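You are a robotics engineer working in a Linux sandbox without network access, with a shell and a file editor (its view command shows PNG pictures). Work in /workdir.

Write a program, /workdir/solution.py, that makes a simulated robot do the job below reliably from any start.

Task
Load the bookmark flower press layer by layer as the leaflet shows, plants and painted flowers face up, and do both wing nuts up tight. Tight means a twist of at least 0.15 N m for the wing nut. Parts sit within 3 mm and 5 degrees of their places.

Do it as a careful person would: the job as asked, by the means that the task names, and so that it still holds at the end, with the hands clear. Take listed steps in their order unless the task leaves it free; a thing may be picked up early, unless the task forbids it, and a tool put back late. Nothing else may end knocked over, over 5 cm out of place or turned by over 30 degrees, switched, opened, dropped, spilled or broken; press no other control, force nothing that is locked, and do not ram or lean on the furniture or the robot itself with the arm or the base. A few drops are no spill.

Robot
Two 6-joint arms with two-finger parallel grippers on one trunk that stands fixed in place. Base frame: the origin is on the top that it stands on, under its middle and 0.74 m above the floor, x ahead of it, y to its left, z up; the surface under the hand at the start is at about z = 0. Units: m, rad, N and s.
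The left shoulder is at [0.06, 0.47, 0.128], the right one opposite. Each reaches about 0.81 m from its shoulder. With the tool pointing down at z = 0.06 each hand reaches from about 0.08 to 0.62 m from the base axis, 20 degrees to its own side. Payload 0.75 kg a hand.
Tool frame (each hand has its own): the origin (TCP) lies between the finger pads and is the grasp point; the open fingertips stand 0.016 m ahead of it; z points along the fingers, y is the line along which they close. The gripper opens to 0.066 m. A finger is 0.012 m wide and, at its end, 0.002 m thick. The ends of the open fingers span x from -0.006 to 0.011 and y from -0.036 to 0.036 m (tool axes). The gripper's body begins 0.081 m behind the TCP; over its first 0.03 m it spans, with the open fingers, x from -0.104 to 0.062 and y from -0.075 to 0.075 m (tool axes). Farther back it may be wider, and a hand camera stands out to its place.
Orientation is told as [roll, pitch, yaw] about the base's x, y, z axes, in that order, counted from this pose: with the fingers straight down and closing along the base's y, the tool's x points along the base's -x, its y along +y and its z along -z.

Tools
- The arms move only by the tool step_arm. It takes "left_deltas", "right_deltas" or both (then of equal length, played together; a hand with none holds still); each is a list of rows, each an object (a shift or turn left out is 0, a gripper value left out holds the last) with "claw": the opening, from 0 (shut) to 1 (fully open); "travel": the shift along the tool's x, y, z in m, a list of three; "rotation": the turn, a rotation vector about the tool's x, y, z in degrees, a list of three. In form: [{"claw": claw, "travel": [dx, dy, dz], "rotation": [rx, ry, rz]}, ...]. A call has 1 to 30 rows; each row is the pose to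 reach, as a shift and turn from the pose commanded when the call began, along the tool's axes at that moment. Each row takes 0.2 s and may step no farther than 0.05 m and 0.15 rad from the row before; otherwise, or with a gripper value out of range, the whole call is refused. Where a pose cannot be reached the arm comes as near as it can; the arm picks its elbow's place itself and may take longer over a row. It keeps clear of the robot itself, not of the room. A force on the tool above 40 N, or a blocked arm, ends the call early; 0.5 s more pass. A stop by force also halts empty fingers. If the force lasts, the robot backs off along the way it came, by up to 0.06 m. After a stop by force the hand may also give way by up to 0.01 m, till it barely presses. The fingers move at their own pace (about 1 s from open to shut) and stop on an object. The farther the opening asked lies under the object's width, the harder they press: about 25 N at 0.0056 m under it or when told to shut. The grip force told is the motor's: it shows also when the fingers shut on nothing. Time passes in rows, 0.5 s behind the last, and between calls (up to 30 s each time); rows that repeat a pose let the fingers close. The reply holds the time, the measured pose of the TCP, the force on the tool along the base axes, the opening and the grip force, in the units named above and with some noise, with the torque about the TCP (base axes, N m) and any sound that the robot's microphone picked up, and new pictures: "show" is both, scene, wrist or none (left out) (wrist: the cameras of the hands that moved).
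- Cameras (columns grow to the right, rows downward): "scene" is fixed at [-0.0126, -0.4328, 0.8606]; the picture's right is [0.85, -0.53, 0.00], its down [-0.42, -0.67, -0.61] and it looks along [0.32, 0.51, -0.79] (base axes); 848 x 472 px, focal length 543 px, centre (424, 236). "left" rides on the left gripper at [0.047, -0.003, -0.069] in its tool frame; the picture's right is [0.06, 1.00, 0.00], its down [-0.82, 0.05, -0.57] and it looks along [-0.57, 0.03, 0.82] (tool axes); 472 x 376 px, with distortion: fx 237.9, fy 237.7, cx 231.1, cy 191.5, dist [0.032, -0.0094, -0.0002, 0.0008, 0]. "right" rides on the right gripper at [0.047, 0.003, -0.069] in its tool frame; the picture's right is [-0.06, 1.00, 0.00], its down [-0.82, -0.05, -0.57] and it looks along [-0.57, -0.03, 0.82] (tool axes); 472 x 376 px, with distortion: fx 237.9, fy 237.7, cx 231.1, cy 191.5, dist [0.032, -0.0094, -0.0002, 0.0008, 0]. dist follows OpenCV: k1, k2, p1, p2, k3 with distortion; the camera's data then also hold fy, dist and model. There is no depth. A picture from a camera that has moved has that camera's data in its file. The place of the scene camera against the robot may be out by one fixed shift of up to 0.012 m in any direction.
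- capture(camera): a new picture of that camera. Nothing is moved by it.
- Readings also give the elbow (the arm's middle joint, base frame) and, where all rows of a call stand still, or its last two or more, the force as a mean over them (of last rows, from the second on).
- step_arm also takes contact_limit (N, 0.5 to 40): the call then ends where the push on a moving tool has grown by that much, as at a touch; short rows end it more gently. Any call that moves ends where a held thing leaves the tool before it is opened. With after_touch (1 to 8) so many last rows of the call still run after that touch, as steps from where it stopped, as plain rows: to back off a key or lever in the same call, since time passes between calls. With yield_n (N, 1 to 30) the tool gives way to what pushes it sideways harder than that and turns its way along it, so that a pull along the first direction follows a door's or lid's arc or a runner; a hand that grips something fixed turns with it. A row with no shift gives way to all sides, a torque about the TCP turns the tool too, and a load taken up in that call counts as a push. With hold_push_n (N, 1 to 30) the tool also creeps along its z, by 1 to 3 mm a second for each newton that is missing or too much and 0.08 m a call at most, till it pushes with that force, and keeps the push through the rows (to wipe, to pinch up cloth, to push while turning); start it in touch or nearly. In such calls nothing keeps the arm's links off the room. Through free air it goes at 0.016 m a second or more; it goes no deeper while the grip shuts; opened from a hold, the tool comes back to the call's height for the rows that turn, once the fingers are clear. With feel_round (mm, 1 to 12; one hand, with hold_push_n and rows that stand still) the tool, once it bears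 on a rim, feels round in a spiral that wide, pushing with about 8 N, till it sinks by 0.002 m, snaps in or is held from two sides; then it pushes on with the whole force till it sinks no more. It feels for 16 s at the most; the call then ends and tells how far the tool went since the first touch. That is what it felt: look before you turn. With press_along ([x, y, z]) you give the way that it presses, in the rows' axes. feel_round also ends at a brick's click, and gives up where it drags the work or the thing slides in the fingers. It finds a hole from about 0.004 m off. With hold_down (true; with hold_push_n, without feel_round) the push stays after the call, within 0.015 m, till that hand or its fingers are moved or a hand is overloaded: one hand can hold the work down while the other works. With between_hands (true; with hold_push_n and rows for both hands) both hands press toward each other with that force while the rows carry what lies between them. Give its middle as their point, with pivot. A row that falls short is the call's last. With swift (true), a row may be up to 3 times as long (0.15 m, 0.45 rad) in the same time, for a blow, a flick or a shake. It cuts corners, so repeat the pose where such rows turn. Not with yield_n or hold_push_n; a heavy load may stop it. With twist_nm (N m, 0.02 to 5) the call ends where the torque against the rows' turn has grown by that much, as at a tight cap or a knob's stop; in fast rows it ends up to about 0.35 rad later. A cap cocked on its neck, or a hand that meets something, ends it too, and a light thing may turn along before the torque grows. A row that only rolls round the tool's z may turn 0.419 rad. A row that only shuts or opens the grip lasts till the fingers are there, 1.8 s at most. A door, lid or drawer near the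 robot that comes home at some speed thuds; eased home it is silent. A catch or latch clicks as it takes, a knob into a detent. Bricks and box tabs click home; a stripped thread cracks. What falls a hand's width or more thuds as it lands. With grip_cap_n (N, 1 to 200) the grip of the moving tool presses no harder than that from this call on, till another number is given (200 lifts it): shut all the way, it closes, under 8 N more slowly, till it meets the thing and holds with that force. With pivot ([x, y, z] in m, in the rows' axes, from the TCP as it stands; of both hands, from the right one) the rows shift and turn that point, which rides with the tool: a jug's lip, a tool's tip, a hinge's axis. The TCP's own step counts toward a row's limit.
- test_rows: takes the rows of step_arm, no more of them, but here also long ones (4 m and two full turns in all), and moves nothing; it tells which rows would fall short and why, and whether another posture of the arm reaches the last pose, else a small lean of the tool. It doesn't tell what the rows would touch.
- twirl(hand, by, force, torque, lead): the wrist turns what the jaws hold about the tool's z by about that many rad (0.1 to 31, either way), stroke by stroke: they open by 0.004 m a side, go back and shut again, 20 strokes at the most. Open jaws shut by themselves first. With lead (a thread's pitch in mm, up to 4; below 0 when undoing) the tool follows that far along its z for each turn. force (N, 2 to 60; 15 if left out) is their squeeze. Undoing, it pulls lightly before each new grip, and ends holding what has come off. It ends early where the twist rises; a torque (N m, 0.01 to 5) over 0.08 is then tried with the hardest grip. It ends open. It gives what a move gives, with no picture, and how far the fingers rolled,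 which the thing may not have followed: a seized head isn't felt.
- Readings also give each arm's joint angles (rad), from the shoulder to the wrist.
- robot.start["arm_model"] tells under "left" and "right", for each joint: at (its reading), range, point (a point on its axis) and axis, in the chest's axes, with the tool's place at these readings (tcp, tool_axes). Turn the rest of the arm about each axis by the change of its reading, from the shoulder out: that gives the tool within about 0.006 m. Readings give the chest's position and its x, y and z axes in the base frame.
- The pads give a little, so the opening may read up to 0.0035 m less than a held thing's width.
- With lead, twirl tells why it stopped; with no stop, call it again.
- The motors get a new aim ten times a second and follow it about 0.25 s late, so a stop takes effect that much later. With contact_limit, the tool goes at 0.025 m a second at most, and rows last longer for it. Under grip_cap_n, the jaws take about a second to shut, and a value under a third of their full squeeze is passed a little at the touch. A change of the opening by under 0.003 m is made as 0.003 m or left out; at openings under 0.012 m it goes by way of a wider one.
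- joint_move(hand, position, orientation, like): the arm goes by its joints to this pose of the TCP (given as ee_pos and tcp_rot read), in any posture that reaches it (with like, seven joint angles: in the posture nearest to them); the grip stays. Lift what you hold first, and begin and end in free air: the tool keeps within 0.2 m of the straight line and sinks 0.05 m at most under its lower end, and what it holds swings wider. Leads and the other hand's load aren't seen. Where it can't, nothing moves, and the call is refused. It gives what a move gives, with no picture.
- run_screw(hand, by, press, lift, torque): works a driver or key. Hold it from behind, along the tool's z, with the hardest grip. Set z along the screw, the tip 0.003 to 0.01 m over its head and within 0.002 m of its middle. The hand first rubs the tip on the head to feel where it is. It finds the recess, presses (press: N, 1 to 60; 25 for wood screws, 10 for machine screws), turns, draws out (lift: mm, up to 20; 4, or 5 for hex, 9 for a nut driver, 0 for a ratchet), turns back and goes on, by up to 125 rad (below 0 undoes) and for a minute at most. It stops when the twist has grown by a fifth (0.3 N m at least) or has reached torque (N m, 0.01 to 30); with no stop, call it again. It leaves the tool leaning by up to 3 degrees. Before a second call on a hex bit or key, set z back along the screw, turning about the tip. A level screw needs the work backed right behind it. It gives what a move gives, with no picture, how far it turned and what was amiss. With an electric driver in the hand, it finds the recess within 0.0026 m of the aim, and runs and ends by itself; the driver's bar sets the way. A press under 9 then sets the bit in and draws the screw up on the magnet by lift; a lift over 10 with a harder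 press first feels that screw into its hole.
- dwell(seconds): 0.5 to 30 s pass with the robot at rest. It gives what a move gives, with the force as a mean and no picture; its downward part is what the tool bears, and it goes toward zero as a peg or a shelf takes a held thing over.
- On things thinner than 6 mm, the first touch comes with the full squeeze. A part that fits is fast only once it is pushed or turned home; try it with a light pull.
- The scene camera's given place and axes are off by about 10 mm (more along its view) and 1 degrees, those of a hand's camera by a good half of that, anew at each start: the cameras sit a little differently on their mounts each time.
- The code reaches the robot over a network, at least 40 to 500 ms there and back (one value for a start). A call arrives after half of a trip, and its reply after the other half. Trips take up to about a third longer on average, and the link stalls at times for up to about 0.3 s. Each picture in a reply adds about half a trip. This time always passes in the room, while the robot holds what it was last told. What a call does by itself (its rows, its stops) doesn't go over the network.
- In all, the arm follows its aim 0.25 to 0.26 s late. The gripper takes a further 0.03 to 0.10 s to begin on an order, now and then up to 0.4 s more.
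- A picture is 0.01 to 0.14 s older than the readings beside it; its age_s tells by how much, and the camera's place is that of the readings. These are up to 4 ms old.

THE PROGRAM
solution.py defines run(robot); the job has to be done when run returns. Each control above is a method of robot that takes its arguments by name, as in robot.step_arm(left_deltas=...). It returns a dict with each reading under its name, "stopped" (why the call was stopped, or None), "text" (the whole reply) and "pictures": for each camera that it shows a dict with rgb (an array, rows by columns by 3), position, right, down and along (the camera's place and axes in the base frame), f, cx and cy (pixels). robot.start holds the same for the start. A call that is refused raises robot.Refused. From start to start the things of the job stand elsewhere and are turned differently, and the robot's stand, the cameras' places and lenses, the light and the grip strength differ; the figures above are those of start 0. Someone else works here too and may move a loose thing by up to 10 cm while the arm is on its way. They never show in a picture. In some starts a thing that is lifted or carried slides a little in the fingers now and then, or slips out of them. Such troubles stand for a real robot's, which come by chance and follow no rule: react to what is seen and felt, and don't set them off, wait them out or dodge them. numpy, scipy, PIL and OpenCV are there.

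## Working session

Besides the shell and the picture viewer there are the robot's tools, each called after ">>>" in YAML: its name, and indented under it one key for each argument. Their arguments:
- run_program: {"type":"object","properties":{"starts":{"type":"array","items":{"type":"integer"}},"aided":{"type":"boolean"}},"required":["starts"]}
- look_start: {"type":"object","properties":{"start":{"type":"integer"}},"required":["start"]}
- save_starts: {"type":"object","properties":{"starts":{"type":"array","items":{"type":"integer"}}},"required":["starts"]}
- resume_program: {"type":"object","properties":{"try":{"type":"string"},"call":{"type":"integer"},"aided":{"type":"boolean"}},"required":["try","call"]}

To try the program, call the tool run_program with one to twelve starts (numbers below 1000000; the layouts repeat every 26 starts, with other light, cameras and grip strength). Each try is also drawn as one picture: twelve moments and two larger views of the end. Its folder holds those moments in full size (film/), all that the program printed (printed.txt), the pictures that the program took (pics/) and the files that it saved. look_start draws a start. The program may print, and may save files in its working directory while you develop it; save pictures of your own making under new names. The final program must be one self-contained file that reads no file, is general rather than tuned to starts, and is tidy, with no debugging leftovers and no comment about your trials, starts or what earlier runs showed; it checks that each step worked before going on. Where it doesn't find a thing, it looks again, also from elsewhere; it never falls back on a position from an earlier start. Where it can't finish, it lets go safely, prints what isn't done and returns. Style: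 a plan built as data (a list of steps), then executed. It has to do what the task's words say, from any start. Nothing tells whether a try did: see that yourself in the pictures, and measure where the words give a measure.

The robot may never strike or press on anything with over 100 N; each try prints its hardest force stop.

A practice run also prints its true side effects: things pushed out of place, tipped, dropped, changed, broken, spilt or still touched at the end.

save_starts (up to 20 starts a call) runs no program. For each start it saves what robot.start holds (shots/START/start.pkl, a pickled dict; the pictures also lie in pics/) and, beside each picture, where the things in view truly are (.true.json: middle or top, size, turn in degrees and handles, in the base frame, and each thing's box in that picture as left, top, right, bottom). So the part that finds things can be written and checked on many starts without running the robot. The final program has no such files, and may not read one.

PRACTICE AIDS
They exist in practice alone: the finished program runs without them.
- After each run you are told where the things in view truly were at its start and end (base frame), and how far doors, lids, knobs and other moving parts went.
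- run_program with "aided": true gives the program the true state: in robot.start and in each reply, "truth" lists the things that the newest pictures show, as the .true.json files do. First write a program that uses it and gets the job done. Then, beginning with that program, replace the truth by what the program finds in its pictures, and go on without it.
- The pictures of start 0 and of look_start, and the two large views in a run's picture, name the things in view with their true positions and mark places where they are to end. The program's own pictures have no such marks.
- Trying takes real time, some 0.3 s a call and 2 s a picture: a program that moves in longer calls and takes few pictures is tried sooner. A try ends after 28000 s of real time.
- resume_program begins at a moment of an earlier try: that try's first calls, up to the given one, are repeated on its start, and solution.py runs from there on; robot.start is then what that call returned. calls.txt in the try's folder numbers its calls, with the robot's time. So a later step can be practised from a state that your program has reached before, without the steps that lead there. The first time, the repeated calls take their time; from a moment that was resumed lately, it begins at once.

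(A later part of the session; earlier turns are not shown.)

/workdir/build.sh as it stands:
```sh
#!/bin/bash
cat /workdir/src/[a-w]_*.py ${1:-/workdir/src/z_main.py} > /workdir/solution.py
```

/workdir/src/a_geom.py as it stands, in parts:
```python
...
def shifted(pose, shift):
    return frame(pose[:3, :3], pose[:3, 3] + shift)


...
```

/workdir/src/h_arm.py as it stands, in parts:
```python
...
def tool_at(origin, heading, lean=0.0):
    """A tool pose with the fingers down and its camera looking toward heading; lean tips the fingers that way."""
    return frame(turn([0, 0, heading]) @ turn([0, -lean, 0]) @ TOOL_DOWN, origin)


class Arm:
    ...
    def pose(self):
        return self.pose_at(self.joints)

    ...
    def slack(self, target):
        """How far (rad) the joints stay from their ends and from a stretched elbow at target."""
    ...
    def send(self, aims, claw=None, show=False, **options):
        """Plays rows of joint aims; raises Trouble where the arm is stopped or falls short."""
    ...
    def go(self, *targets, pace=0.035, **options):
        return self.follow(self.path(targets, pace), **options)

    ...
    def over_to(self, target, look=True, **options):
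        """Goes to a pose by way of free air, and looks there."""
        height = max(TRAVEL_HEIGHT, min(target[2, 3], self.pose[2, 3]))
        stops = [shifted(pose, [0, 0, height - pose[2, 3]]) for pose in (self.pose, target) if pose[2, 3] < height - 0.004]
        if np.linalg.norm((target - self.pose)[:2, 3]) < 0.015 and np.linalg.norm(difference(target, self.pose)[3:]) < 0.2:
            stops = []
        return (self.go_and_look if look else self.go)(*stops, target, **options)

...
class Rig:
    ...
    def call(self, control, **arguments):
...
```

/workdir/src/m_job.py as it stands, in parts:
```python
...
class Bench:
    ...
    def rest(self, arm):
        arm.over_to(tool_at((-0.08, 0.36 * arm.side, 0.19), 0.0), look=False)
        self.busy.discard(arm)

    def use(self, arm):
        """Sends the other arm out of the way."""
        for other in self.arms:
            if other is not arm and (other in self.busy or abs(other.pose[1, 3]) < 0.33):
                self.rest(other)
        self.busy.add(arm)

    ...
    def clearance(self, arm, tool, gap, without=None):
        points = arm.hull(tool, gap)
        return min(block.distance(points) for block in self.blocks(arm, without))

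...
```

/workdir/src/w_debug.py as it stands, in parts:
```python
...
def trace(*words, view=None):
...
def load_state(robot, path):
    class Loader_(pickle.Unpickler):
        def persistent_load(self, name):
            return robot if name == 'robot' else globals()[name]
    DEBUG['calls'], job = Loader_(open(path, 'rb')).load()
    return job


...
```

```bash
cd /workdir; grep -v ' look \| held ' runs/009_start3/trace.txt | cut -c1-170 | grep -v 'lower\|noted'; sed -n 1,40p runs/009_start3/joints.txt | cut -c1-250
```

```text
c6 t14 === STEP card
c9 t22 settle 1 worst 0.43
c11 t26 settle 1 worst 0.99
c12 t28 gripped 0.0534 off [-0.   1.4 -1.4  9.9  6.6 -0.7]
c14 t34 press [-15.3  -0.1] 0.91 [-15.3   0.2] 90.00 0.69 [0.1 0.1 1.3]
c19 t42 settle 3 worst 0.97
c22 t0 entry [-1.   1.1 -3.9 -0.9  1.1 -6.7] [-2.2  3.6  2.7]
c27 t55 in place? [0.651 0.03  0.    0.137 0.031 0.001] 0.87
c27 t55 press [-14.9   0.2] 0.88 [-15.7   0.6] 90.06 0.79 [0.1 0.2 1. ]
c27 t55    TRUTH corrugated card [0.36, -0.014, 0.025] -90.0 0 
c27 t55    TRUTH corrugated card [0.465, -0.27, 0.019] -90.0 0 
c27 t55    TRUTH press base [0.36, -0.015, 0.038] -90.0 0 
c27 t55 STATE 0 saved at call 27
c27 t55 === STEP pansy sheet
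c31 t68 settle 1 worst 0.65
c33 t72 settle 1 worst 0.90
c34 t74 gripped 0.0534 off [-0.4 -0.8 -0.8 -0.4  1.4 -3.5]
c36 t80 press [-14.8   1. ] 0.78 [-15.7   0.3] 90.06 0.65 [0.1 0.1 1.3]
c39 t85 settle 1 worst 0.63
c42 t0 entry [-0.1  0.  -2.6  0.7  0.  -5.1] [-5.6 -6.1  1.6]
c47 t99 in place? [-0.045  0.329  0.     0.574  0.328  0.001] 0.84
c47 t99 press [-15.4   0.8] 0.86 [-15.5   0.1] 90.11 0.81 [0.1 0.2 1. ]
c47 t99    TRUTH pansy sheet [0.36, -0.014, 0.029] -90.0 0 
c47 t99    TRUTH press base [0.36, -0.014, 0.038] -90.0 0 
c47 t99 STATE 1 saved at call 47
c47 t99 === STEP blotter
c50 t107 settle 1 worst 0.30
c52 t110 settle 1 worst 0.48
c53 t112 gripped 0.0534 off [-0.9  0.8 -0.5 -0.1  6.5 -3.3]
c55 t118 press [-15.    0.9] 0.73 [-15.6   0.4] 90.10 0.83 [0.1 0.1 1.2]
c58 t124 settle 1 worst 0.97
c61 t0 entry [-0.3 -1.6 -4.  -0.2 -1.6 -4.6] [-1.3 -2.4  2.5]
c66 t137 in place? [ 0.3  0.1  0.  -1.   0.1  0. ] 0.83
c66 t137 press [-16.    0.6] 0.82 [-15.6  -0.1] 90.14 0.73 [0.1 0.2 1. ]
c66 t137    TRUTH pink blotter [0.465, 0.24, 0.019] -90.0 0 
c66 t137    TRUTH pink blotter [0.359, -0.014, 0.033] -89.0 0 
c66 t137    TRUTH press base [0.36, -0.015, 0.038] -90.0 0 
c66 t137 STATE 2 saved at call 66
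c66 t137 === STEP card
c69 t145 settle 1 worst 0.41
c71 t148 settle 1 worst 0.97
c72 t150 gripped 0.0534 off [-0.8 -0.2 -1.5 -0.6 -2.2 -4.9]
c74 t156 press [-15.8   0.7] 0.65 [-15.7   0.1] 90.13 0.82 [0.1 0.1 1.3]
c77 t162 settle 1 worst 0.65
c80 t0 entry [-0.8 -0.8 -4.9 -1.  -0.9 -8.3] [-4.1 -5.2  1.2]
c84 t173 in place? [0.285 0.373 0.    0.198 0.373 0.001] 0.76
c84 t173 press [-15.4   0.5] 0.78 [-15.5  -0.1] 90.17 0.74 [0.1 0.2 1.1]
c84 t173    TRUTH corrugated card [0.359, -0.015, 0.025] -89.0 0 
c84 t173    TRUTH corrugated card [0.36, -0.014, 0.037] -90.0 0 
c84 t173    TRUTH press base [0.36, -0.015, 0.038] -90.0 0 
c84 t173 STATE 3 saved at call 84
c84 t173 === STEP fern sheet
c88 t186 settle 1 worst 0.58
c91 t191 settle 2 worst 0.44
c92 t193 gripped 0.0534 off [ 0.4  0.4  0.5 -2.6 -0.9 -3.9]
c94 t199 press [-15.2   0.4] 0.75 [-15.8   0.4] 90.16 0.86 [0.1 0.1 1.3]
c110 t223 settle 14 worst 2.26
c113 t0 entry [-0.   0.2 -4.2  0.   0.2 -6.1] [ 1.4 -1.8  3.6]
c117 t234 in place? [-0.6 -1.2  0.  -0.5 -1.2  0. ] 0.89
c117 t234 press [-16.4  -0.9] 0.91 [-15.6   0.4] 90.16 0.96 [0.1 0.2 1. ]
c117 t234    TRUTH fern sheet [0.359, -0.016, 0.041] -90.0 0 
c117 t234    TRUTH press base [0.36, -0.015, 0.038] -90.0 0 
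c117 t234 STATE 4 saved at call 117
c117 t234 === STEP blotter
c120 t242 settle 1 worst 0.57
c123 t246 settle 2 worst 1.00
c124 t249 gripped 0.0534 off [ 0.1  0.6 -1.5  0.6  0.9 -3.3]
c126 t255 press [-16.1  -0.9] 0.82 [-15.8   0.3] 90.17 0.90 [0.1 0.1 1.3]
c129 t260 settle 1 worst 0.63
c132 t0 entry [-0.9  1.2 -4.4 -0.7  1.2 -6.4] [-5.6  9.1  0.7]
c136 t271 in place? [-0.155 -0.748  0.     0.417 -0.745  0.001] 0.94
c136 t271 press [-15.6  -0.5] 0.93 [-15.7   0.6] 90.21 0.80 [0.1 0.2 1.1]
c136 t271    TRUTH pink blotter [0.359, -0.015, 0.045] -90.0 0 
c136 t271    TRUTH pink blotter [0.359, -0.014, 0.033] -89.0 0 
c136 t271    TRUTH press base [0.359, -0.015, 0.038] -90.0 0 
c136 t271 STATE 5 saved at call 136
c136 t271 === STEP top board
c140 t284 settle 1 worst 0.75
c147 t294 settle 6 worst 1.08
c148 t296 gripped 0.0573 off [ 1.8  0.7  0.1 15.5  8.1  6.6]
c150 t301 press [-15.2  -0.1] 0.78 [-15.8   0.2] 90.09 0.93 [0.1 0.1 1.4]
c154 t308 settle 2 worst 0.76
c158 t0 entry [-0.8 -0.7 -3.4 -1.  -0.7 -4.1] [1.5 1.8 3.6]
c162 t321 in place? [ 0.9  0.8 -0.   1.   0.8  0. ] 0.90
c162 t321 press [-14.8   1. ] 0.89 [-15.6   0. ] 90.20 0.90 [0.1 0.1 1.6]
c162 t321    TRUTH painted top board [0.36, -0.014, 0.052] -90.0 0 
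c162 t321    TRUTH press base [0.359, -0.015, 0.038] -90.0 0 
c162 t321 STATE 6 saved at call 162
c162 t321 === STEP washer
c165 t330 settle 1 worst 0.58
c167 t333 settle 1 worst 0.97
c168 t336 gripped 0.0193 off [ 0.4  0.2 -0.6  6.7 -3.8  0.1]
c170 t342 press [-14.8   0.6] 0.92 [-15.3   0.3] 89.88 0.79 [0.8 0.2 9.3]
c180 t357 settle 8 worst 0.74
c181 t0 settle 0 worst 0.82
c186 t0 entry [-0.6 -0.4 -3.8] [1.  2.5 4.6]
c188 t369 in place? [-0.336 -0.403 -0.   ] 0.72
c188 t369    TRUTH washer [0.26, 0.01, 0.018] -90.0 0 
c188 t369    TRUTH washer [0.359, -0.098, 0.059] -45.0 0 
c188 t369    TRUTH press base [0.359, -0.015, 0.038] -90.0 0 
c188 t369 STATE 7 saved at call 188
c188 t369 === STEP washer
c192 t380 settle 1 worst 0.14
c194 t383 settle 1 worst 0.89
c195 t385 gripped 0.0193 off [ 1.  -0.3 -0.2 -0.6  2.4 -1.7]
c197 t391 press [-15.1  -0. ] 0.92 [-15.6   0.1] 90.18 0.90 [0.8 0.2 9.3]
c205 t404 settle 6 worst 0.70
c209 t0 entry [-1.   0.4 -3. ] [-0.3  0.2  3.4]
c212 t414 in place? [ 0.23  -0.242 -0.   ] 0.79
c212 t414    TRUTH washer [0.359, 0.068, 0.059] -135.0 0 
c212 t414    TRUTH washer [0.359, -0.098, 0.059] -45.0 0 
c212 t414    TRUTH press base [0.359, -0.015, 0.038] -90.0 0 
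c212 t414 STATE 8 saved at call 212
c5 r n5 daim    0.0    0.0    0.0    0.0    0.0    0.0 | dq    0.0    0.0    0.0    0.0    0.0    0.0 | lag   -0.1  -15.8   -0.0   -4.3   -3.1    0.1 | sag    0.0  -17.0   -7.0    0.0    0.0    0.0 | gap 66.0 F [9.  3.4 4.7]
c6 l n17 daim    0.0    0.0    0.0    0.0    0.0    0.0 | dq    0.0    0.0    0.0    0.0    0.0    0.0 | lag    2.4   -3.3  -20.6   -4.0    3.9   -3.3 | sag    0.0  -17.0   -7.0    0.0    0.0    0.0 | gap 66.0 F [-8.6 12.6 -3.6]
c7 l n8 daim -280.9 -580.5  941.2   58.3 -446.8 -276.5 | dq -273.7 -563.6  921.8   48.9 -443.9 -268.8 | lag   -4.8  -20.2   -1.2    5.4    1.0  -11.0 | sag   -0.3  -16.3  -10.4   -0.8    2.7    0.3 | gap 66.0 F [ 7.9 -7.5  1. ]
c8 l n4 daim    0.9  130.9  109.4    2.1 -210.4   -0.3 | dq   -2.9  110.9  108.2    3.1 -205.7   -9.0 | lag   -1.0   -0.2    0.0    4.4   -3.7   -2.2 | sag   -0.9  -13.0   -8.8    0.9    3.2   -2.6 | gap 66.0 F [ 1.  -0.6  6. ]
c9 l n2 daim    6.7   17.8    0.0    0.0   -1.7   11.1 | dq    2.9   18.9    0.2    2.7   -7.2    1.8 | lag    2.8   -1.2   -0.2    1.7    1.7    7.1 | sag   -0.9  -12.7   -7.2    0.9    1.6   -0.9 | gap 66.0 F [ 0.8 -0.3  5.1]
c10 l n5 daim   -0.5   38.2   35.0   -4.1  -88.0   -1.2 | dq    3.0   40.8   32.3   -4.8  -79.5    9.0 | lag   -0.7   -3.8    2.5    2.4   -6.7   -3.1 | sag   -0.7  -12.9   -7.2    0.9    2.6   -0.9 | gap 66.0 F [ 3.1 -0.9  4.1]
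c11 l n2 daim   -4.4    6.0    0.0    0.0    0.0   -6.4 | dq   -3.4    5.6    1.6    0.3   -5.1   -2.4 | lag   -1.6   -3.4    0.9    2.1   -1.6   -7.1 | sag   -0.7  -14.0   -5.4    0.9    0.1   -3.4 | gap 66.0 F [0.4 0.3 4.4]
c12 l n3 daim    0.0    0.0    0.0    0.0    0.0    0.0 | dq   -1.0    1.9    1.3   -1.9    1.5   -2.7 | lag   -0.6   -5.3   -0.5    4.0   -3.1   -4.4 | sag   -0.1  -14.5   -5.4    0.9    0.1   -3.3 | gap 53.4 F [-2.2  1.3  0.9]
c13 l n6 daim    0.0  -82.1  -45.6   -1.2  102.8    0.0 | dq   -1.7  -66.4  -32.2    4.3   98.4   -9.3 | lag    1.1  -21.0  -13.8   -1.4    1.2    4.9 | sag   -0.1  -14.5   -5.4    0.9    0.1   -3.3 | gap 53.4 F [-0.5 -1.2 -8.4]
c14 l n13 daim  388.8  626.7 -1037.7   -3.3  451.4  383.5 | dq  390.5  611.1 -1035.7   -3.9  455.4  386.1 | lag   -0.6   -5.4  -15.8   -0.8   -2.9    2.3 | sag   -0.1  -12.3   -6.7    0.9   -0.7   -3.3 | gap 53.4 F [-6.  13.4 -0.4]
c15 l n3 daim -110.1  121.1 -223.1   -2.0   97.0 -111.2 | dq -114.1  121.9 -223.0    0.2   90.7 -110.1 | lag    3.4   -6.3  -15.9   -3.1    3.4    1.2 | sag   -1.5  -14.3   -6.7    0.9   -0.7   -2.7 | gap 53.4 F [-11.1  16.1  -2.8]
c16 l n4 daim    9.1    6.7   44.1   -0.0  -49.6   11.5 | dq    8.4   13.1   21.4    1.7  -36.5    8.1 | lag    4.1  -12.6    6.9   -4.8   -9.7    4.6 | sag    1.7  -15.9   -8.4    0.9   -0.2    0.5 | gap 53.4 F [ 2.9 -2.8  4.7]
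c17 l n2 daim    0.0    0.0   -3.6   -1.4    0.0    0.0 | dq    1.9    1.3    2.3   -4.7   -5.6    2.8 | lag    2.2  -13.9    1.0   -1.5   -4.1    1.9 | sag    1.5  -19.4   -4.4    0.9   -2.8    0.5 | gap 53.4 F [ 2.3 -4.8  4.5]
c18 l n2 daim    0.0  -21.6    5.4   -5.0    0.0    0.0 | dq   -0.3   -0.6    4.6   -4.7   -1.2    0.5 | lag    2.5  -34.9    1.8   -1.8   -2.9    1.4 | sag    1.5  -19.4   -4.3    0.8   -2.8    0.5 | gap 53.4 F [ 11.1 -15.9   0.2]
c19 l n2 daim    0.0   -3.4    1.5    0.0    0.0    0.0 | dq    0.7   -0.3    2.0   -2.0   -0.6    2.1 | lag    1.7  -38.0    1.3    0.2   -2.3   -0.7 | sag    1.5  -19.4   -3.9    0.6   -2.8    0.5 | gap 53.4 F [ 11.5 -16.1  -1. ]
c21 l n5 daim    0.0   42.0   -0.2    0.0    0.0    0.0 | dq    0.6    7.6   10.0   -0.4   -5.3    1.4 | lag    1.1   -3.6   -8.9    0.6    3.0   -2.0 | sag    1.5  -19.4   -3.9    0.6   -2.8    0.5 | gap 53.4 F [-2.2  3.6  2.7]
c23 l n5 daim    5.1  -31.8   58.1   -7.8  -75.4    9.9 | dq    4.2    1.3   51.8   -7.5  -72.6    6.5 | lag    2.1  -36.7   -2.6    0.3    0.3    1.4 | sag    1.5  -17.9   -3.9    0.6   -2.8    0.5 | gap 53.4 F [  9.9 -12.9  -2. ]
c24 l n4 daim   -7.0   34.7   18.3    4.5  -28.0   -7.8 | dq   -2.0    7.8    8.9    0.4  -21.0    1.2 | lag   -2.9   -9.8    6.8    4.3   -6.7   -7.6 | sag    0.5  -17.9   -5.4    1.3   -0.4   -0.7 | gap 53.4 F [ 1.3 -3.1  4.7]
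c25 l n5 daim   -0.2   10.3   20.6   -1.1  -31.0   -0.1 | dq   -0.2   12.2   21.4   -0.2  -30.9   -1.0 | lag   -2.9  -11.7    6.0    3.5   -6.8   -6.8 | sag    0.3  -19.4   -2.5    1.3   -1.7   -0.7 | gap 53.4 F [ 5.7 -6.7  5.5]
c26 l n3 daim    0.0    0.0    0.0    0.0    0.0    0.0 | dq   -8.1   -1.1    2.6    1.7   -8.9    0.9 | lag    5.2  -10.6    3.5    1.8    2.1   -7.7 | sag    0.3  -21.1   -1.1    1.3   -2.5   -0.7 | gap 65.5 F [ 5.7 -6.3  5.6]
c27 l n7 daim   -1.8  -76.0 -150.9    0.0  193.2   -0.4 | dq    2.6  -43.6 -147.8    0.8  203.5  -12.0 | lag    0.8  -43.0    0.4    1.0   -8.3    3.9 | sag    0.3  -21.1   -1.1    1.3   -2.5   -0.7 | gap 66.0 F [ 4.4 -6.5 -3.8]
c28 l n15 daim -466.9 -941.6 1000.2   22.1  -69.7 1108.6 | dq -465.7 -965.9  999.0   22.6  -78.6 1106.6 | lag   -0.4  -18.7    1.6    0.5    0.6    6.0 | sag    0.3  -25.1    1.5    1.3   -6.0    2.7 | gap 66.0 F [ 7.4 -4.6  2.8]
c29 r n16 daim   30.8  390.7  -91.2   -1.3 -281.1 -1545.4 | dq   29.6  378.0  -75.9   -6.2 -282.3 -1539.9 | lag    1.2   -3.0  -15.3    0.6   -1.8   -5.4 | sag    1.2  -13.0   -6.2   -0.9   -0.0    1.6 | gap 66.0 F [-8.6 -4.9 -1.5]
c30 r n4 daim    0.0  102.8   89.2   20.7 -198.3   -2.7 | dq    0.8  107.1   67.7   16.7 -190.8   -2.9 | lag    0.4   -7.3    6.2    4.6   -9.3   -5.2 | sag   -0.0  -13.8   -7.9   -0.9    0.4    0.4 | gap 66.0 F [2.2 1.  5.9]
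c31 r n2 daim    0.0   17.8    0.0    0.0    0.0    0.0 | dq   -0.2   14.7    5.9    3.1   -7.3   -2.1 | lag    0.6   -4.2    0.2    1.4   -2.0   -3.1 | sag   -0.0  -16.0   -4.3    0.5   -2.2    0.4 | gap 66.0 F [-0.5 -1.4  3.3]
c32 r n4 daim   -4.2   26.2   34.0    0.0  -79.0    0.0 | dq   -0.3   28.2   29.6    0.9  -76.1   -3.9 | lag   -3.2   -6.2    4.6    0.5   -4.9    0.8 | sag   -0.0  -16.1   -4.3    0.5   -2.2    0.4 | gap 66.0 F [2.1 1.4 5.7]
c33 r n2 daim    0.0    0.0    1.7    0.0    0.0    8.5 | dq   -0.9   -1.1    3.7    0.6   -1.7    1.8 | lag   -2.4   -5.1    2.6   -0.0   -3.2    7.5 | sag   -0.0  -16.9   -2.7    0.5   -2.1    0.4 | gap 66.0 F [-1.   0.7  2.1]
c34 r n3 daim    0.0    0.0    0.0    0.0    0.0    0.0 | dq   -1.2    1.6    4.1   -1.2   -3.0    4.5 | lag   -1.2   -6.7   -1.5    1.2   -0.2    3.0 | sag   -0.0  -16.9   -2.6    0.5   -2.1    0.4 | gap 53.4 F [-3.3 -1.6  0.4]
c35 r n6 daim    0.0  -73.4  -38.2    0.0   84.3    0.0 | dq   -0.7  -53.5  -30.0   -0.0   90.2    0.5 | lag   -0.5  -26.6   -9.6    1.2   -6.2    2.5 | sag   -0.0  -16.9   -2.6    0.5   -2.1    0.4 | gap 53.4 F [-0.4  0.1 -7.8]
c36 r n13 daim  610.9  337.5 -636.8  -13.6  335.0  620.5 | dq  612.1  318.2 -632.6  -13.2  331.0  624.6 | lag   -1.7   -7.3  -13.8    0.8   -2.1   -1.6 | sag   -0.0  -16.0   -3.4    0.5   -4.9    0.4 | gap 53.4 F [ -5.7 -10.6  -0.6]
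c37 r n3 daim -110.2  113.5 -198.5    5.8   78.9 -114.0 | dq -110.9  109.5 -189.9    0.5   69.0 -109.6 | lag   -1.0   -3.3  -22.4    6.1    7.8   -6.0 | sag   -1.9  -17.3   -3.4    1.4   -4.9   -2.0 | gap 53.4 F [ -9.4 -12.9  -2.8]
c38 r n4 daim    7.6   12.5   37.3   -0.1  -45.1    0.0 | dq    4.9   14.6   19.4    5.3  -36.6   -5.1 | lag    1.7   -5.3   -4.5    0.7   -0.8   -0.9 | sag   -0.3  -16.5   -7.4    1.4   -1.0   -2.0 | gap 53.4 F [3.  2.4 4. ]
c39 r n2 daim    0.0    5.5  -11.2   -6.7    0.0    9.3 | dq   -0.8    6.2   -1.1   -2.0   -0.4    4.6 | lag    2.5   -6.1  -14.6   -4.0   -0.3    3.8 | sag   -0.7  -16.8   -8.2    0.3    0.3   -2.0 | gap 53.4 F [-5.8 -8.6  0.3]
c41 r n5 daim   -0.3   13.8    1.4    2.3    0.0   -1.2 | dq    0.2   14.5   -3.2   -1.7    0.7    4.7 | lag    2.0   -6.8  -10.0    0.1   -1.0   -2.1 | sag   -0.7  -17.2   -8.2    0.3    0.3   -1.5 | gap 53.4 F [-5.6 -6.1  1.6]
c43 r n5 daim    0.0  -26.5   51.5    0.0  -61.8   -6.2 | dq    0.8   -0.7   34.2   -1.9  -51.2   -3.3 | lag    1.3  -32.6    7.3    2.0  -11.7   -5.0 | sag   -0.7  -17.8   -8.2    0.3    0.3   -1.5 | gap 53.4 F [10.1 12.8  1.3]
c44 r n6 daim    0.0   34.9   21.3    0.0  -32.6    0.0 | dq    0.0    8.5   26.6    2.2  -38.4   -4.3 | lag    1.3   -6.2    2.0   -0.2   -5.9   -0.7 | sag   -0.7  -17.8   -4.2    0.3   -3.3   -1.5 | gap 53.4 F [1.2 2.1 5.2]
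c45 r n5 daim    0.0   12.6   16.3   -2.8  -28.3    8.9 | dq   -0.4   11.1   20.2   -0.9  -34.0    9.2 | lag    1.6   -4.6   -1.9   -2.1   -0.2   -0.9 | sag   -0.7  -18.0   -3.7    0.3   -3.1   -1.5 | gap 53.4 F [1.8 1.8 4.5]
c46 r n3 daim    0.0    0.0    0.0    0.0    0.0    0.0 | dq   -0.1    0.9   -0.2    1.2    1.2    0.5 | lag    1.7   -5.5   -1.7   -3.4   -1.4   -1.4 | sag   -0.7  -17.4   -5.0    0.3   -0.8   -2.9 | gap 66.0 F [1.6 1.6 4. ]
c47 r n7 daim    0.0  -85.7 -126.5    1.7  183.7   -7.8 | dq   -0.4  -59.6 -107.1   -1.2  172.9   -4.5 | lag    2.2  -31.6  -21.1   -0.5    9.4   -4.8 | sag   -0.7  -17.4   -5.0    0.3   -0.8   -2.9 | gap 66.0 F [ 0.3  0.  -7. ]
c48 r n11 daim -352.0 -773.2 1036.7   15.4 -267.0 -365.4 | dq -350.0 -787.4 1013.9   14.5 -256.0 -372.8 | lag    0.2  -17.4    1.7    0.4   -1.6    2.6 | sag   -0.7  -18.3   -9.0    0.3    2.1   -2.0 | gap 66.0 F [8.6 5.7 1.3]
```

```bash
cd /workdir && tail -3 runs/009_start3/calls.txt; cat > exp/e6.py <<'E'

def run(robot):
    job=load_state(robot,'/workdir/runs/009_start3/state_8.pkl')
    rig=job.rig; arm=rig.arms['left']
    def log(tag):
        trace(tag,'lag',(arm.aim-arm.joints)*1e3,'q',(arm.joints-q0)*1e3,'p',(arm.pose[:3,3]-p0)*1e3)
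    for rep in range(2):
        arm.go(tool_at((-.015,.083+.02*rep,.1),-np.pi/2)); q0=arm.joints; p0=arm.pose[:3,3]
        for k in range(10):
            rig.call('dwell',seconds=.5); log('dwell')
        for k in range(8):
            arm.send([arm.aim]); log('still')
        rig.call('dwell',seconds=10); log('dwell10')
        rig.call('dwell',seconds=10); log('dwell10')
    for h,c in (('left',(.222-.375,.072,.013)),('right',(.224-.375,-.099,.015))):
        arm=rig.arms[h]; job.use(arm)
        for head,lean,z in((0,0,.05),(1.2,0,.05),(-1.2,0,.05),(-arm.side*2.2,0,.05),(-arm.side*1.2,.5,.04),(0,.5,.04),(0,-.4,.07)):
            T=tool_at(np.array(c)+[0,0,z],head,lean)
            T=shifted(T,.015*np.array([np.cos(head),np.sin(head),0]))
            if arm.slack(T)>.1 and job.clearance(arm,T,.066)>.01:
                arm.over_to(T,claw=.066)
    job.rest(arm)
    L,R=rig.arms['left'],rig.arms['right']
    R.over_to(tool_at((-.12,-.1,.08),0))
    L.over_to(tool_at((-.1,.15,.14),-np.pi/2,.8)); trace('R',R.pose.ravel().tolist())
    pickle.dump((R.pose,R.gap),open('R.pkl','wb'))
E
./build.sh exp/e6.py
```

```text
210 410.4 s step_arm
211 412.1 s step_arm
212 414.1 s step_arm
```

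>>> resume_program:
  try: "009_start3"
  call: 212
  aided: true

```text
start 3: the program ran to its end; ended at 597 s after 61 calls; force stops 0; side effects: none; picture: runs/010_start3/film.png
truly, at the start (base frame, m): corrugated card middle [0.275, 0.24, 0.019], turned -90.0 degrees; pansy sheet middle [0.37, -0.27, 0.019], turned -90.0 degrees; pink blotter middle [0.465, 0.24, 0.019], turned -90.0 degrees; corrugated card middle [0.465, -0.27, 0.019], turned -90.0 degrees; fern sheet middle [0.37, 0.24, 0.019], turned -90.0 degrees; pink blotter middle [0.275, -0.27, 0.019], turned -90.0 degrees; painted top board middle [0.47, -0.015, 0.014], turned -90.0 degrees; washer middle [0.26, 0.01, 0.018], turned -90.0 degrees; washer middle [0.26, -0.04, 0.018], turned -90.0 degrees; wing nut middle [0.222, 0.057, 0.013], turned 99.0 degrees; wing nut middle [0.222, -0.113, 0.015], turned -17.0 degrees; press base middle [0.36, -0.015, 0.038], turned -90.0 degrees; blue project board middle [0.375, -0.015, 0.009], turned -90.0 degrees; leaflet middle [0.635, -0.015, 0.133], turned -90.0 degrees
truly, at the end (base frame, m): corrugated card middle [0.359, -0.015, 0.025], turned -89.0 degrees; pansy sheet middle [0.359, -0.015, 0.029], turned -89.0 degrees; pink blotter middle [0.359, -0.016, 0.044], turned -90.0 degrees; corrugated card middle [0.359, -0.014, 0.037], turned -90.0 degrees; fern sheet middle [0.358, -0.016, 0.041], turned -90.0 degrees; pink blotter middle [0.359, -0.014, 0.033], turned -90.0 degrees; painted top board middle [0.36, -0.015, 0.052], turned -90.0 degrees; washer middle [0.359, 0.068, 0.059], turned -135.0 degrees; washer middle [0.359, -0.098, 0.059], turned -45.0 degrees; wing nut middle [0.222, 0.057, 0.013],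 turned 99.0 degrees; wing nut middle [0.224, -0.114, 0.015], turned -17.0 degrees; press base middle [0.359, -0.015, 0.038], turned -90.0 degrees; blue project board middle [0.375, -0.015, 0.009], turned -90.0 degrees; leaflet middle [0.635, -0.015, 0.133], turned -90.0 degrees; pink t-shirt middle [0.311, -0.557, 0.032], its own corners (two of the hem, then the upper outer ends) [[0.209, -0.584, 0.002], [0.298, -0.599, 0.001], [0.384, -0.629, 0.003], [0.273, -0.464, 0.001]], the middle of its top edge [0.407, -0.523, 0.009], 23% lying open
```

```bash
cd /workdir && ls && wc -l src/* && cat build.sh && cat src/a_geom.py src/b_view.py
```

```text
build.sh
dev.py
exp
pics
runs
shots
solution.py
src
start0
t.py
t1.py
t10.py
t11.py
t12.py
t2.py
t3.py
t4.py
t5.py
t6.py
t7.py
t8.py
t9.py
tab.py
tmp
v.py
  142 src/a_geom.py
  104 src/b_view.py
  118 src/c_grid.py
  269 src/d_edges.py
  166 src/f_find.py
   53 src/g_room.py
  328 src/h_arm.py
  313 src/m_job.py
   77 src/w_debug.py
 1570 total
#!/bin/bash
cat /workdir/src/[a-w]_*.py ${1:-/workdir/src/z_main.py} > /workdir/solution.py
import copy
import itertools
import os
import pickle

import cv2
import numpy as np
from scipy import ndimage
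from scipy.spatial.transform import Rotation


# ---------------------------------------------------------------- geometry

TOOL_DOWN = np.diag([-1.0, 1.0, -1.0])
FULL_GAP = 0.066
TIP = 0.016


def unit(v):
    v = np.asarray(v, float)
    return v / np.maximum(np.linalg.norm(v, axis=-1, keepdims=True), 1e-12)


def turn(vector):
    return Rotation.from_rotvec(vector).as_matrix()


def turn_of(matrix):
    return Rotation.from_matrix(matrix[:3, :3]).as_rotvec()


def frame(rotation=None, origin=(0.0, 0.0, 0.0)):
    pose = np.eye(4)
    if rotation is not None:
        pose[:3, :3] = rotation
    pose[:3, 3] = origin
    return pose


def flat_frame(x, y, z, yaw):
    return frame(turn([0.0, 0.0, yaw]), (x, y, z))


def shifted(pose, shift):
    return frame(pose[:3, :3], pose[:3, 3] + shift)


def inverse(pose):
    return frame(pose[:3, :3].T, -pose[:3, :3].T @ pose[:3, 3])


def apply(pose, points):
    return np.asarray(points, float) @ pose[:3, :3].T + pose[:3, 3]


def nudged(pose, change):
    """The pose shifted by change[:3] and turned about its own origin by change[3:], in the outer axes."""
    return frame(turn(change[3:]) @ pose[:3, :3], pose[:3, 3] + change[:3])


def difference(pose, other):
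    """The change that nudges other into pose."""
    return np.r_[pose[:3, 3] - other[:3, 3], turn_of(pose[:3, :3] @ other[:3, :3].T)]


def yaw_of(pose):
    return float(np.arctan2(pose[1, 0], pose[0, 0]))


def wrap(angle, period=2 * np.pi):
    return (angle + period / 2) % period - period / 2


def angle_between(a, b):
    return float(np.arccos(np.clip(unit(a) @ unit(b), -1.0, 1.0)))


def robust_fit(residuals, state, update, steps, scales, prior=None):
    """Gauss-Newton with a Cauchy loss; gives the state and its covariance.

    residuals(state) are the errors, update(state, change) moves the state, steps are small
    changes for the derivatives, scales are the loss widths of the successive rounds and
    prior(state) gives further errors, which are not made robust.
    """
    size = len(steps)
    normal = np.eye(size)
    for scale in scales:
        nearby = [update(state, change) for change in np.diag(steps)]
        error = residuals(state)
        slope = np.stack([residuals(s) - error for s in nearby], 1) / steps
        weight = 1.0 / (1.0 + (error / scale) ** 2)
        normal = slope.T @ (slope * weight[:, None]) + 1e-9 * np.eye(size)
        pull = slope.T @ (weight * error)
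        if prior is not None:
            error = prior(state)
            slope = np.stack([prior(s) - error for s in nearby], 1) / steps
            normal += slope.T @ slope
            pull += slope.T @ error
        state = update(state, -np.linalg.solve(normal, pull))
    return state, np.linalg.inv(normal)


POSE_STEPS = np.array([1e-5, 1e-5, 1e-5, 1e-4, 1e-4, 1e-4])


class Chain:
    """Kinematics of one arm, in the base frame."""

    JOINTS = [0, 1, 3, 4, 5, 6]

    def __init__(self, model, chest):
        self.home = np.array(model['at'])[self.JOINTS]
        self.limits = np.array(model['range'])[self.JOINTS]
        self.points = apply(chest, np.array(model['point'])[self.JOINTS])
        self.axes = unit(np.array(model['axis'])[self.JOINTS]) @ chest[:3, :3].T
        axes = Rotation.from_matrix(np.array(model['tool_axes']).T).as_matrix()
        self.tool = chest @ frame(axes, model['tcp'])

    def links(self, joints):
        """The tool's pose, and a point and the direction of each joint's axis."""
        moved, lines = np.eye(4), []
        for point, axis, rotation in zip(self.points, self.axes, turn(self.axes * (joints - self.home)[:, None])):
            lines.append((apply(moved, point), moved[:3, :3] @ axis))
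            moved = moved @ frame(rotation, point - rotation @ point)
        return (moved @ self.tool, *np.array(lines).transpose(1, 0, 2))

    def forward(self, joints):
        return self.links(joints)[0]

    def solve(self, target, joints):
        """The joints for a tool pose, searched from the given ones; None where there are none."""
        joints = np.array(joints, float)
        for _ in range(60):
            pose, points, axes = self.links(joints)
            slope = np.hstack([np.cross(axes, pose[:3, 3] - points), axes]).T
            error = difference(target, pose)
            if np.abs(error).max() < 2e-6:
                return joints
            change = slope.T @ np.linalg.solve(slope @ slope.T + 1e-6 * np.eye(6), error)
            joints += change * min(1.0, 0.35 / np.abs(change).max())
            joints[:5] = np.clip(joints[:5], self.limits[:5, 0], self.limits[:5, 1])
        return None


# ---------------------------------------------------------------- pictures

class View:
    """One picture with its lens; pose is the camera's frame (right, down, along) on the mat."""

    def __init__(self, picture):
        self.rgb = np.asarray(picture['rgb'])[..., :3].astype(np.float32)
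        self.height, self.width = self.rgb.shape[:2]
        self.focal = np.array([picture['f'], picture.get('fy', picture['f'])], float)
        self.centre = np.array([picture['cx'], picture['cy']], float) - 0.5
        self.dist = np.array(picture.get('dist', np.zeros(5)), float)
        axes = np.array([picture['right'], picture['down'], picture['along']], float).T
        self.told = frame(Rotation.from_matrix(axes).as_matrix(), picture['position'])
        self.pose = self.told
        self.hidden = np.zeros((self.height, self.width), np.uint8)

    def copy(self):
        twin = copy.copy(self)
        twin.hidden = self.hidden.copy()
        return twin

    def _distort(self, xy):
        k1, k2, p1, p2, k3 = self.dist
        x, y = xy[..., 0], xy[..., 1]
        r2 = np.minimum(x * x + y * y, 2.5)
        gain = 1 + r2 * (k1 + r2 * (k2 + r2 * k3))
        return np.stack([x * gain + 2 * p1 * x * y + p2 * (r2 + 2 * x * x),
                         y * gain + p1 * (r2 + 2 * y * y) + 2 * p2 * x * y], -1)

    def pixels(self, points):
        """Where points given in the camera's frame show."""
        points = np.asarray(points, float)
        return self._distort(points[..., :2] / np.maximum(points[..., 2:], 1e-3)) * self.focal + self.centre

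    def project(self, points):
        return self.pixels(apply(inverse(self.pose), points))

    def rays(self, pixels):
        """Directions in the camera's frame, with a depth of one."""
        seen = (np.asarray(pixels, float) - self.centre) / self.focal
        xy = seen.copy()
        for _ in range(5):
            xy += seen - self._distort(xy)
        return np.concatenate([xy, np.ones_like(xy[..., :1])], -1)

    def on_level(self, pixels, z):
        rays = self.rays(pixels) @ self.pose[:3, :3].T
        return self.pose[:3, 3] + rays * (z - self.pose[2, 3]) / np.minimum(rays[..., 2:], -1e-3)

    def inside(self, pixels, margin=2):
        return ((pixels >= margin) & (pixels <= [self.width - 1 - margin, self.height - 1 - margin])).all(-1)

    def clear(self, pixels):
        """Which pixels lie in the picture and are not hidden."""
        at = np.clip(np.round(pixels), 0, [self.width - 1, self.height - 1]).astype(int)
        return self.inside(pixels) & (self.hidden[at[..., 1], at[..., 0]] == 0)

    def hide(self, outline, margin=3):
        corners = np.round(np.clip(outline, -3000, 3000)).astype(np.int32)
        cv2.fillPoly(self.hidden, [corners], 1)
        cv2.polylines(self.hidden, [corners], True, 1, 2 * margin)


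def sample(image, pixels):
    """Bilinear reading of an image at pixel places of any shape."""
    where = [pixels[..., 1], pixels[..., 0]]
    if image.ndim == 2:
        return ndimage.map_coordinates(image, where, output=np.float32, order=1, mode='nearest')
    return np.stack([sample(image[..., k], pixels) for k in range(image.shape[2])], -1)


def blueness(rgb):
    return (rgb[..., 2] - rgb[..., 0]) / (rgb[..., 2] + rgb[..., 0] + 20.0)


def is_mat(rgb):
    return (blueness(rgb) > 0.2) & (rgb[..., 2] > 1.1 * rgb[..., 1]) & (rgb[..., 1] > 1.15 * rgb[..., 0])


def is_table(rgb):
    return (rgb[..., 1] > 1.07 * rgb[..., 0]) & (rgb[..., 1] > 1.0 * rgb[..., 2]) & (rgb[..., 2] > 0.75 * rgb[..., 1])


def line_points(view):
    """Points on the mat's thin pale lines, with the direction across the line at each."""
    image = view.rgb[..., 0] + 0.5 * view.rgb[..., 1]
    dx, dy, dxx, dxy, dyy = (ndimage.gaussian_filter(image, 1.2, order=order)
                             for order in ((0, 1), (1, 0), (0, 2), (1, 1), (2, 0)))
    bend = (dxx + dyy) / 2 - np.hypot((dxx - dyy) / 2, dxy)
    rows, cols = np.nonzero(bend < -1.3)
    at = rows, cols
    angle = 0.5 * np.arctan2(2 * dxy[at], dxx[at] - dyy[at]) + np.pi / 2
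    across = np.stack([np.cos(angle), np.sin(angle)], 1)
    offset = -(dx[at] * across[:, 0] + dy[at] * across[:, 1]) / bend[at]
    points = np.stack([cols, rows], 1) + offset[:, None] * across
    keep = (np.abs(offset) < 0.55) & view.inside(points, 4) & (dxx[at] + dyy[at] - bend[at] > 0.4 * bend[at])
    points, across = points[keep], across[keep]
    soft = cv2.GaussianBlur(view.rgb, (0, 0), 0.8)
    one, two = sample(soft, points + 4 * across), sample(soft, points - 4 * across)
    keep = (np.minimum(blueness(one), blueness(two)) > 0.17) & (np.minimum(one[:, 2], two[:, 2]) > 35)
    keep &= np.abs(one[:, 2] - two[:, 2]) < 0.12 * (one[:, 2] + two[:, 2])
    return points[keep], across[keep]
```

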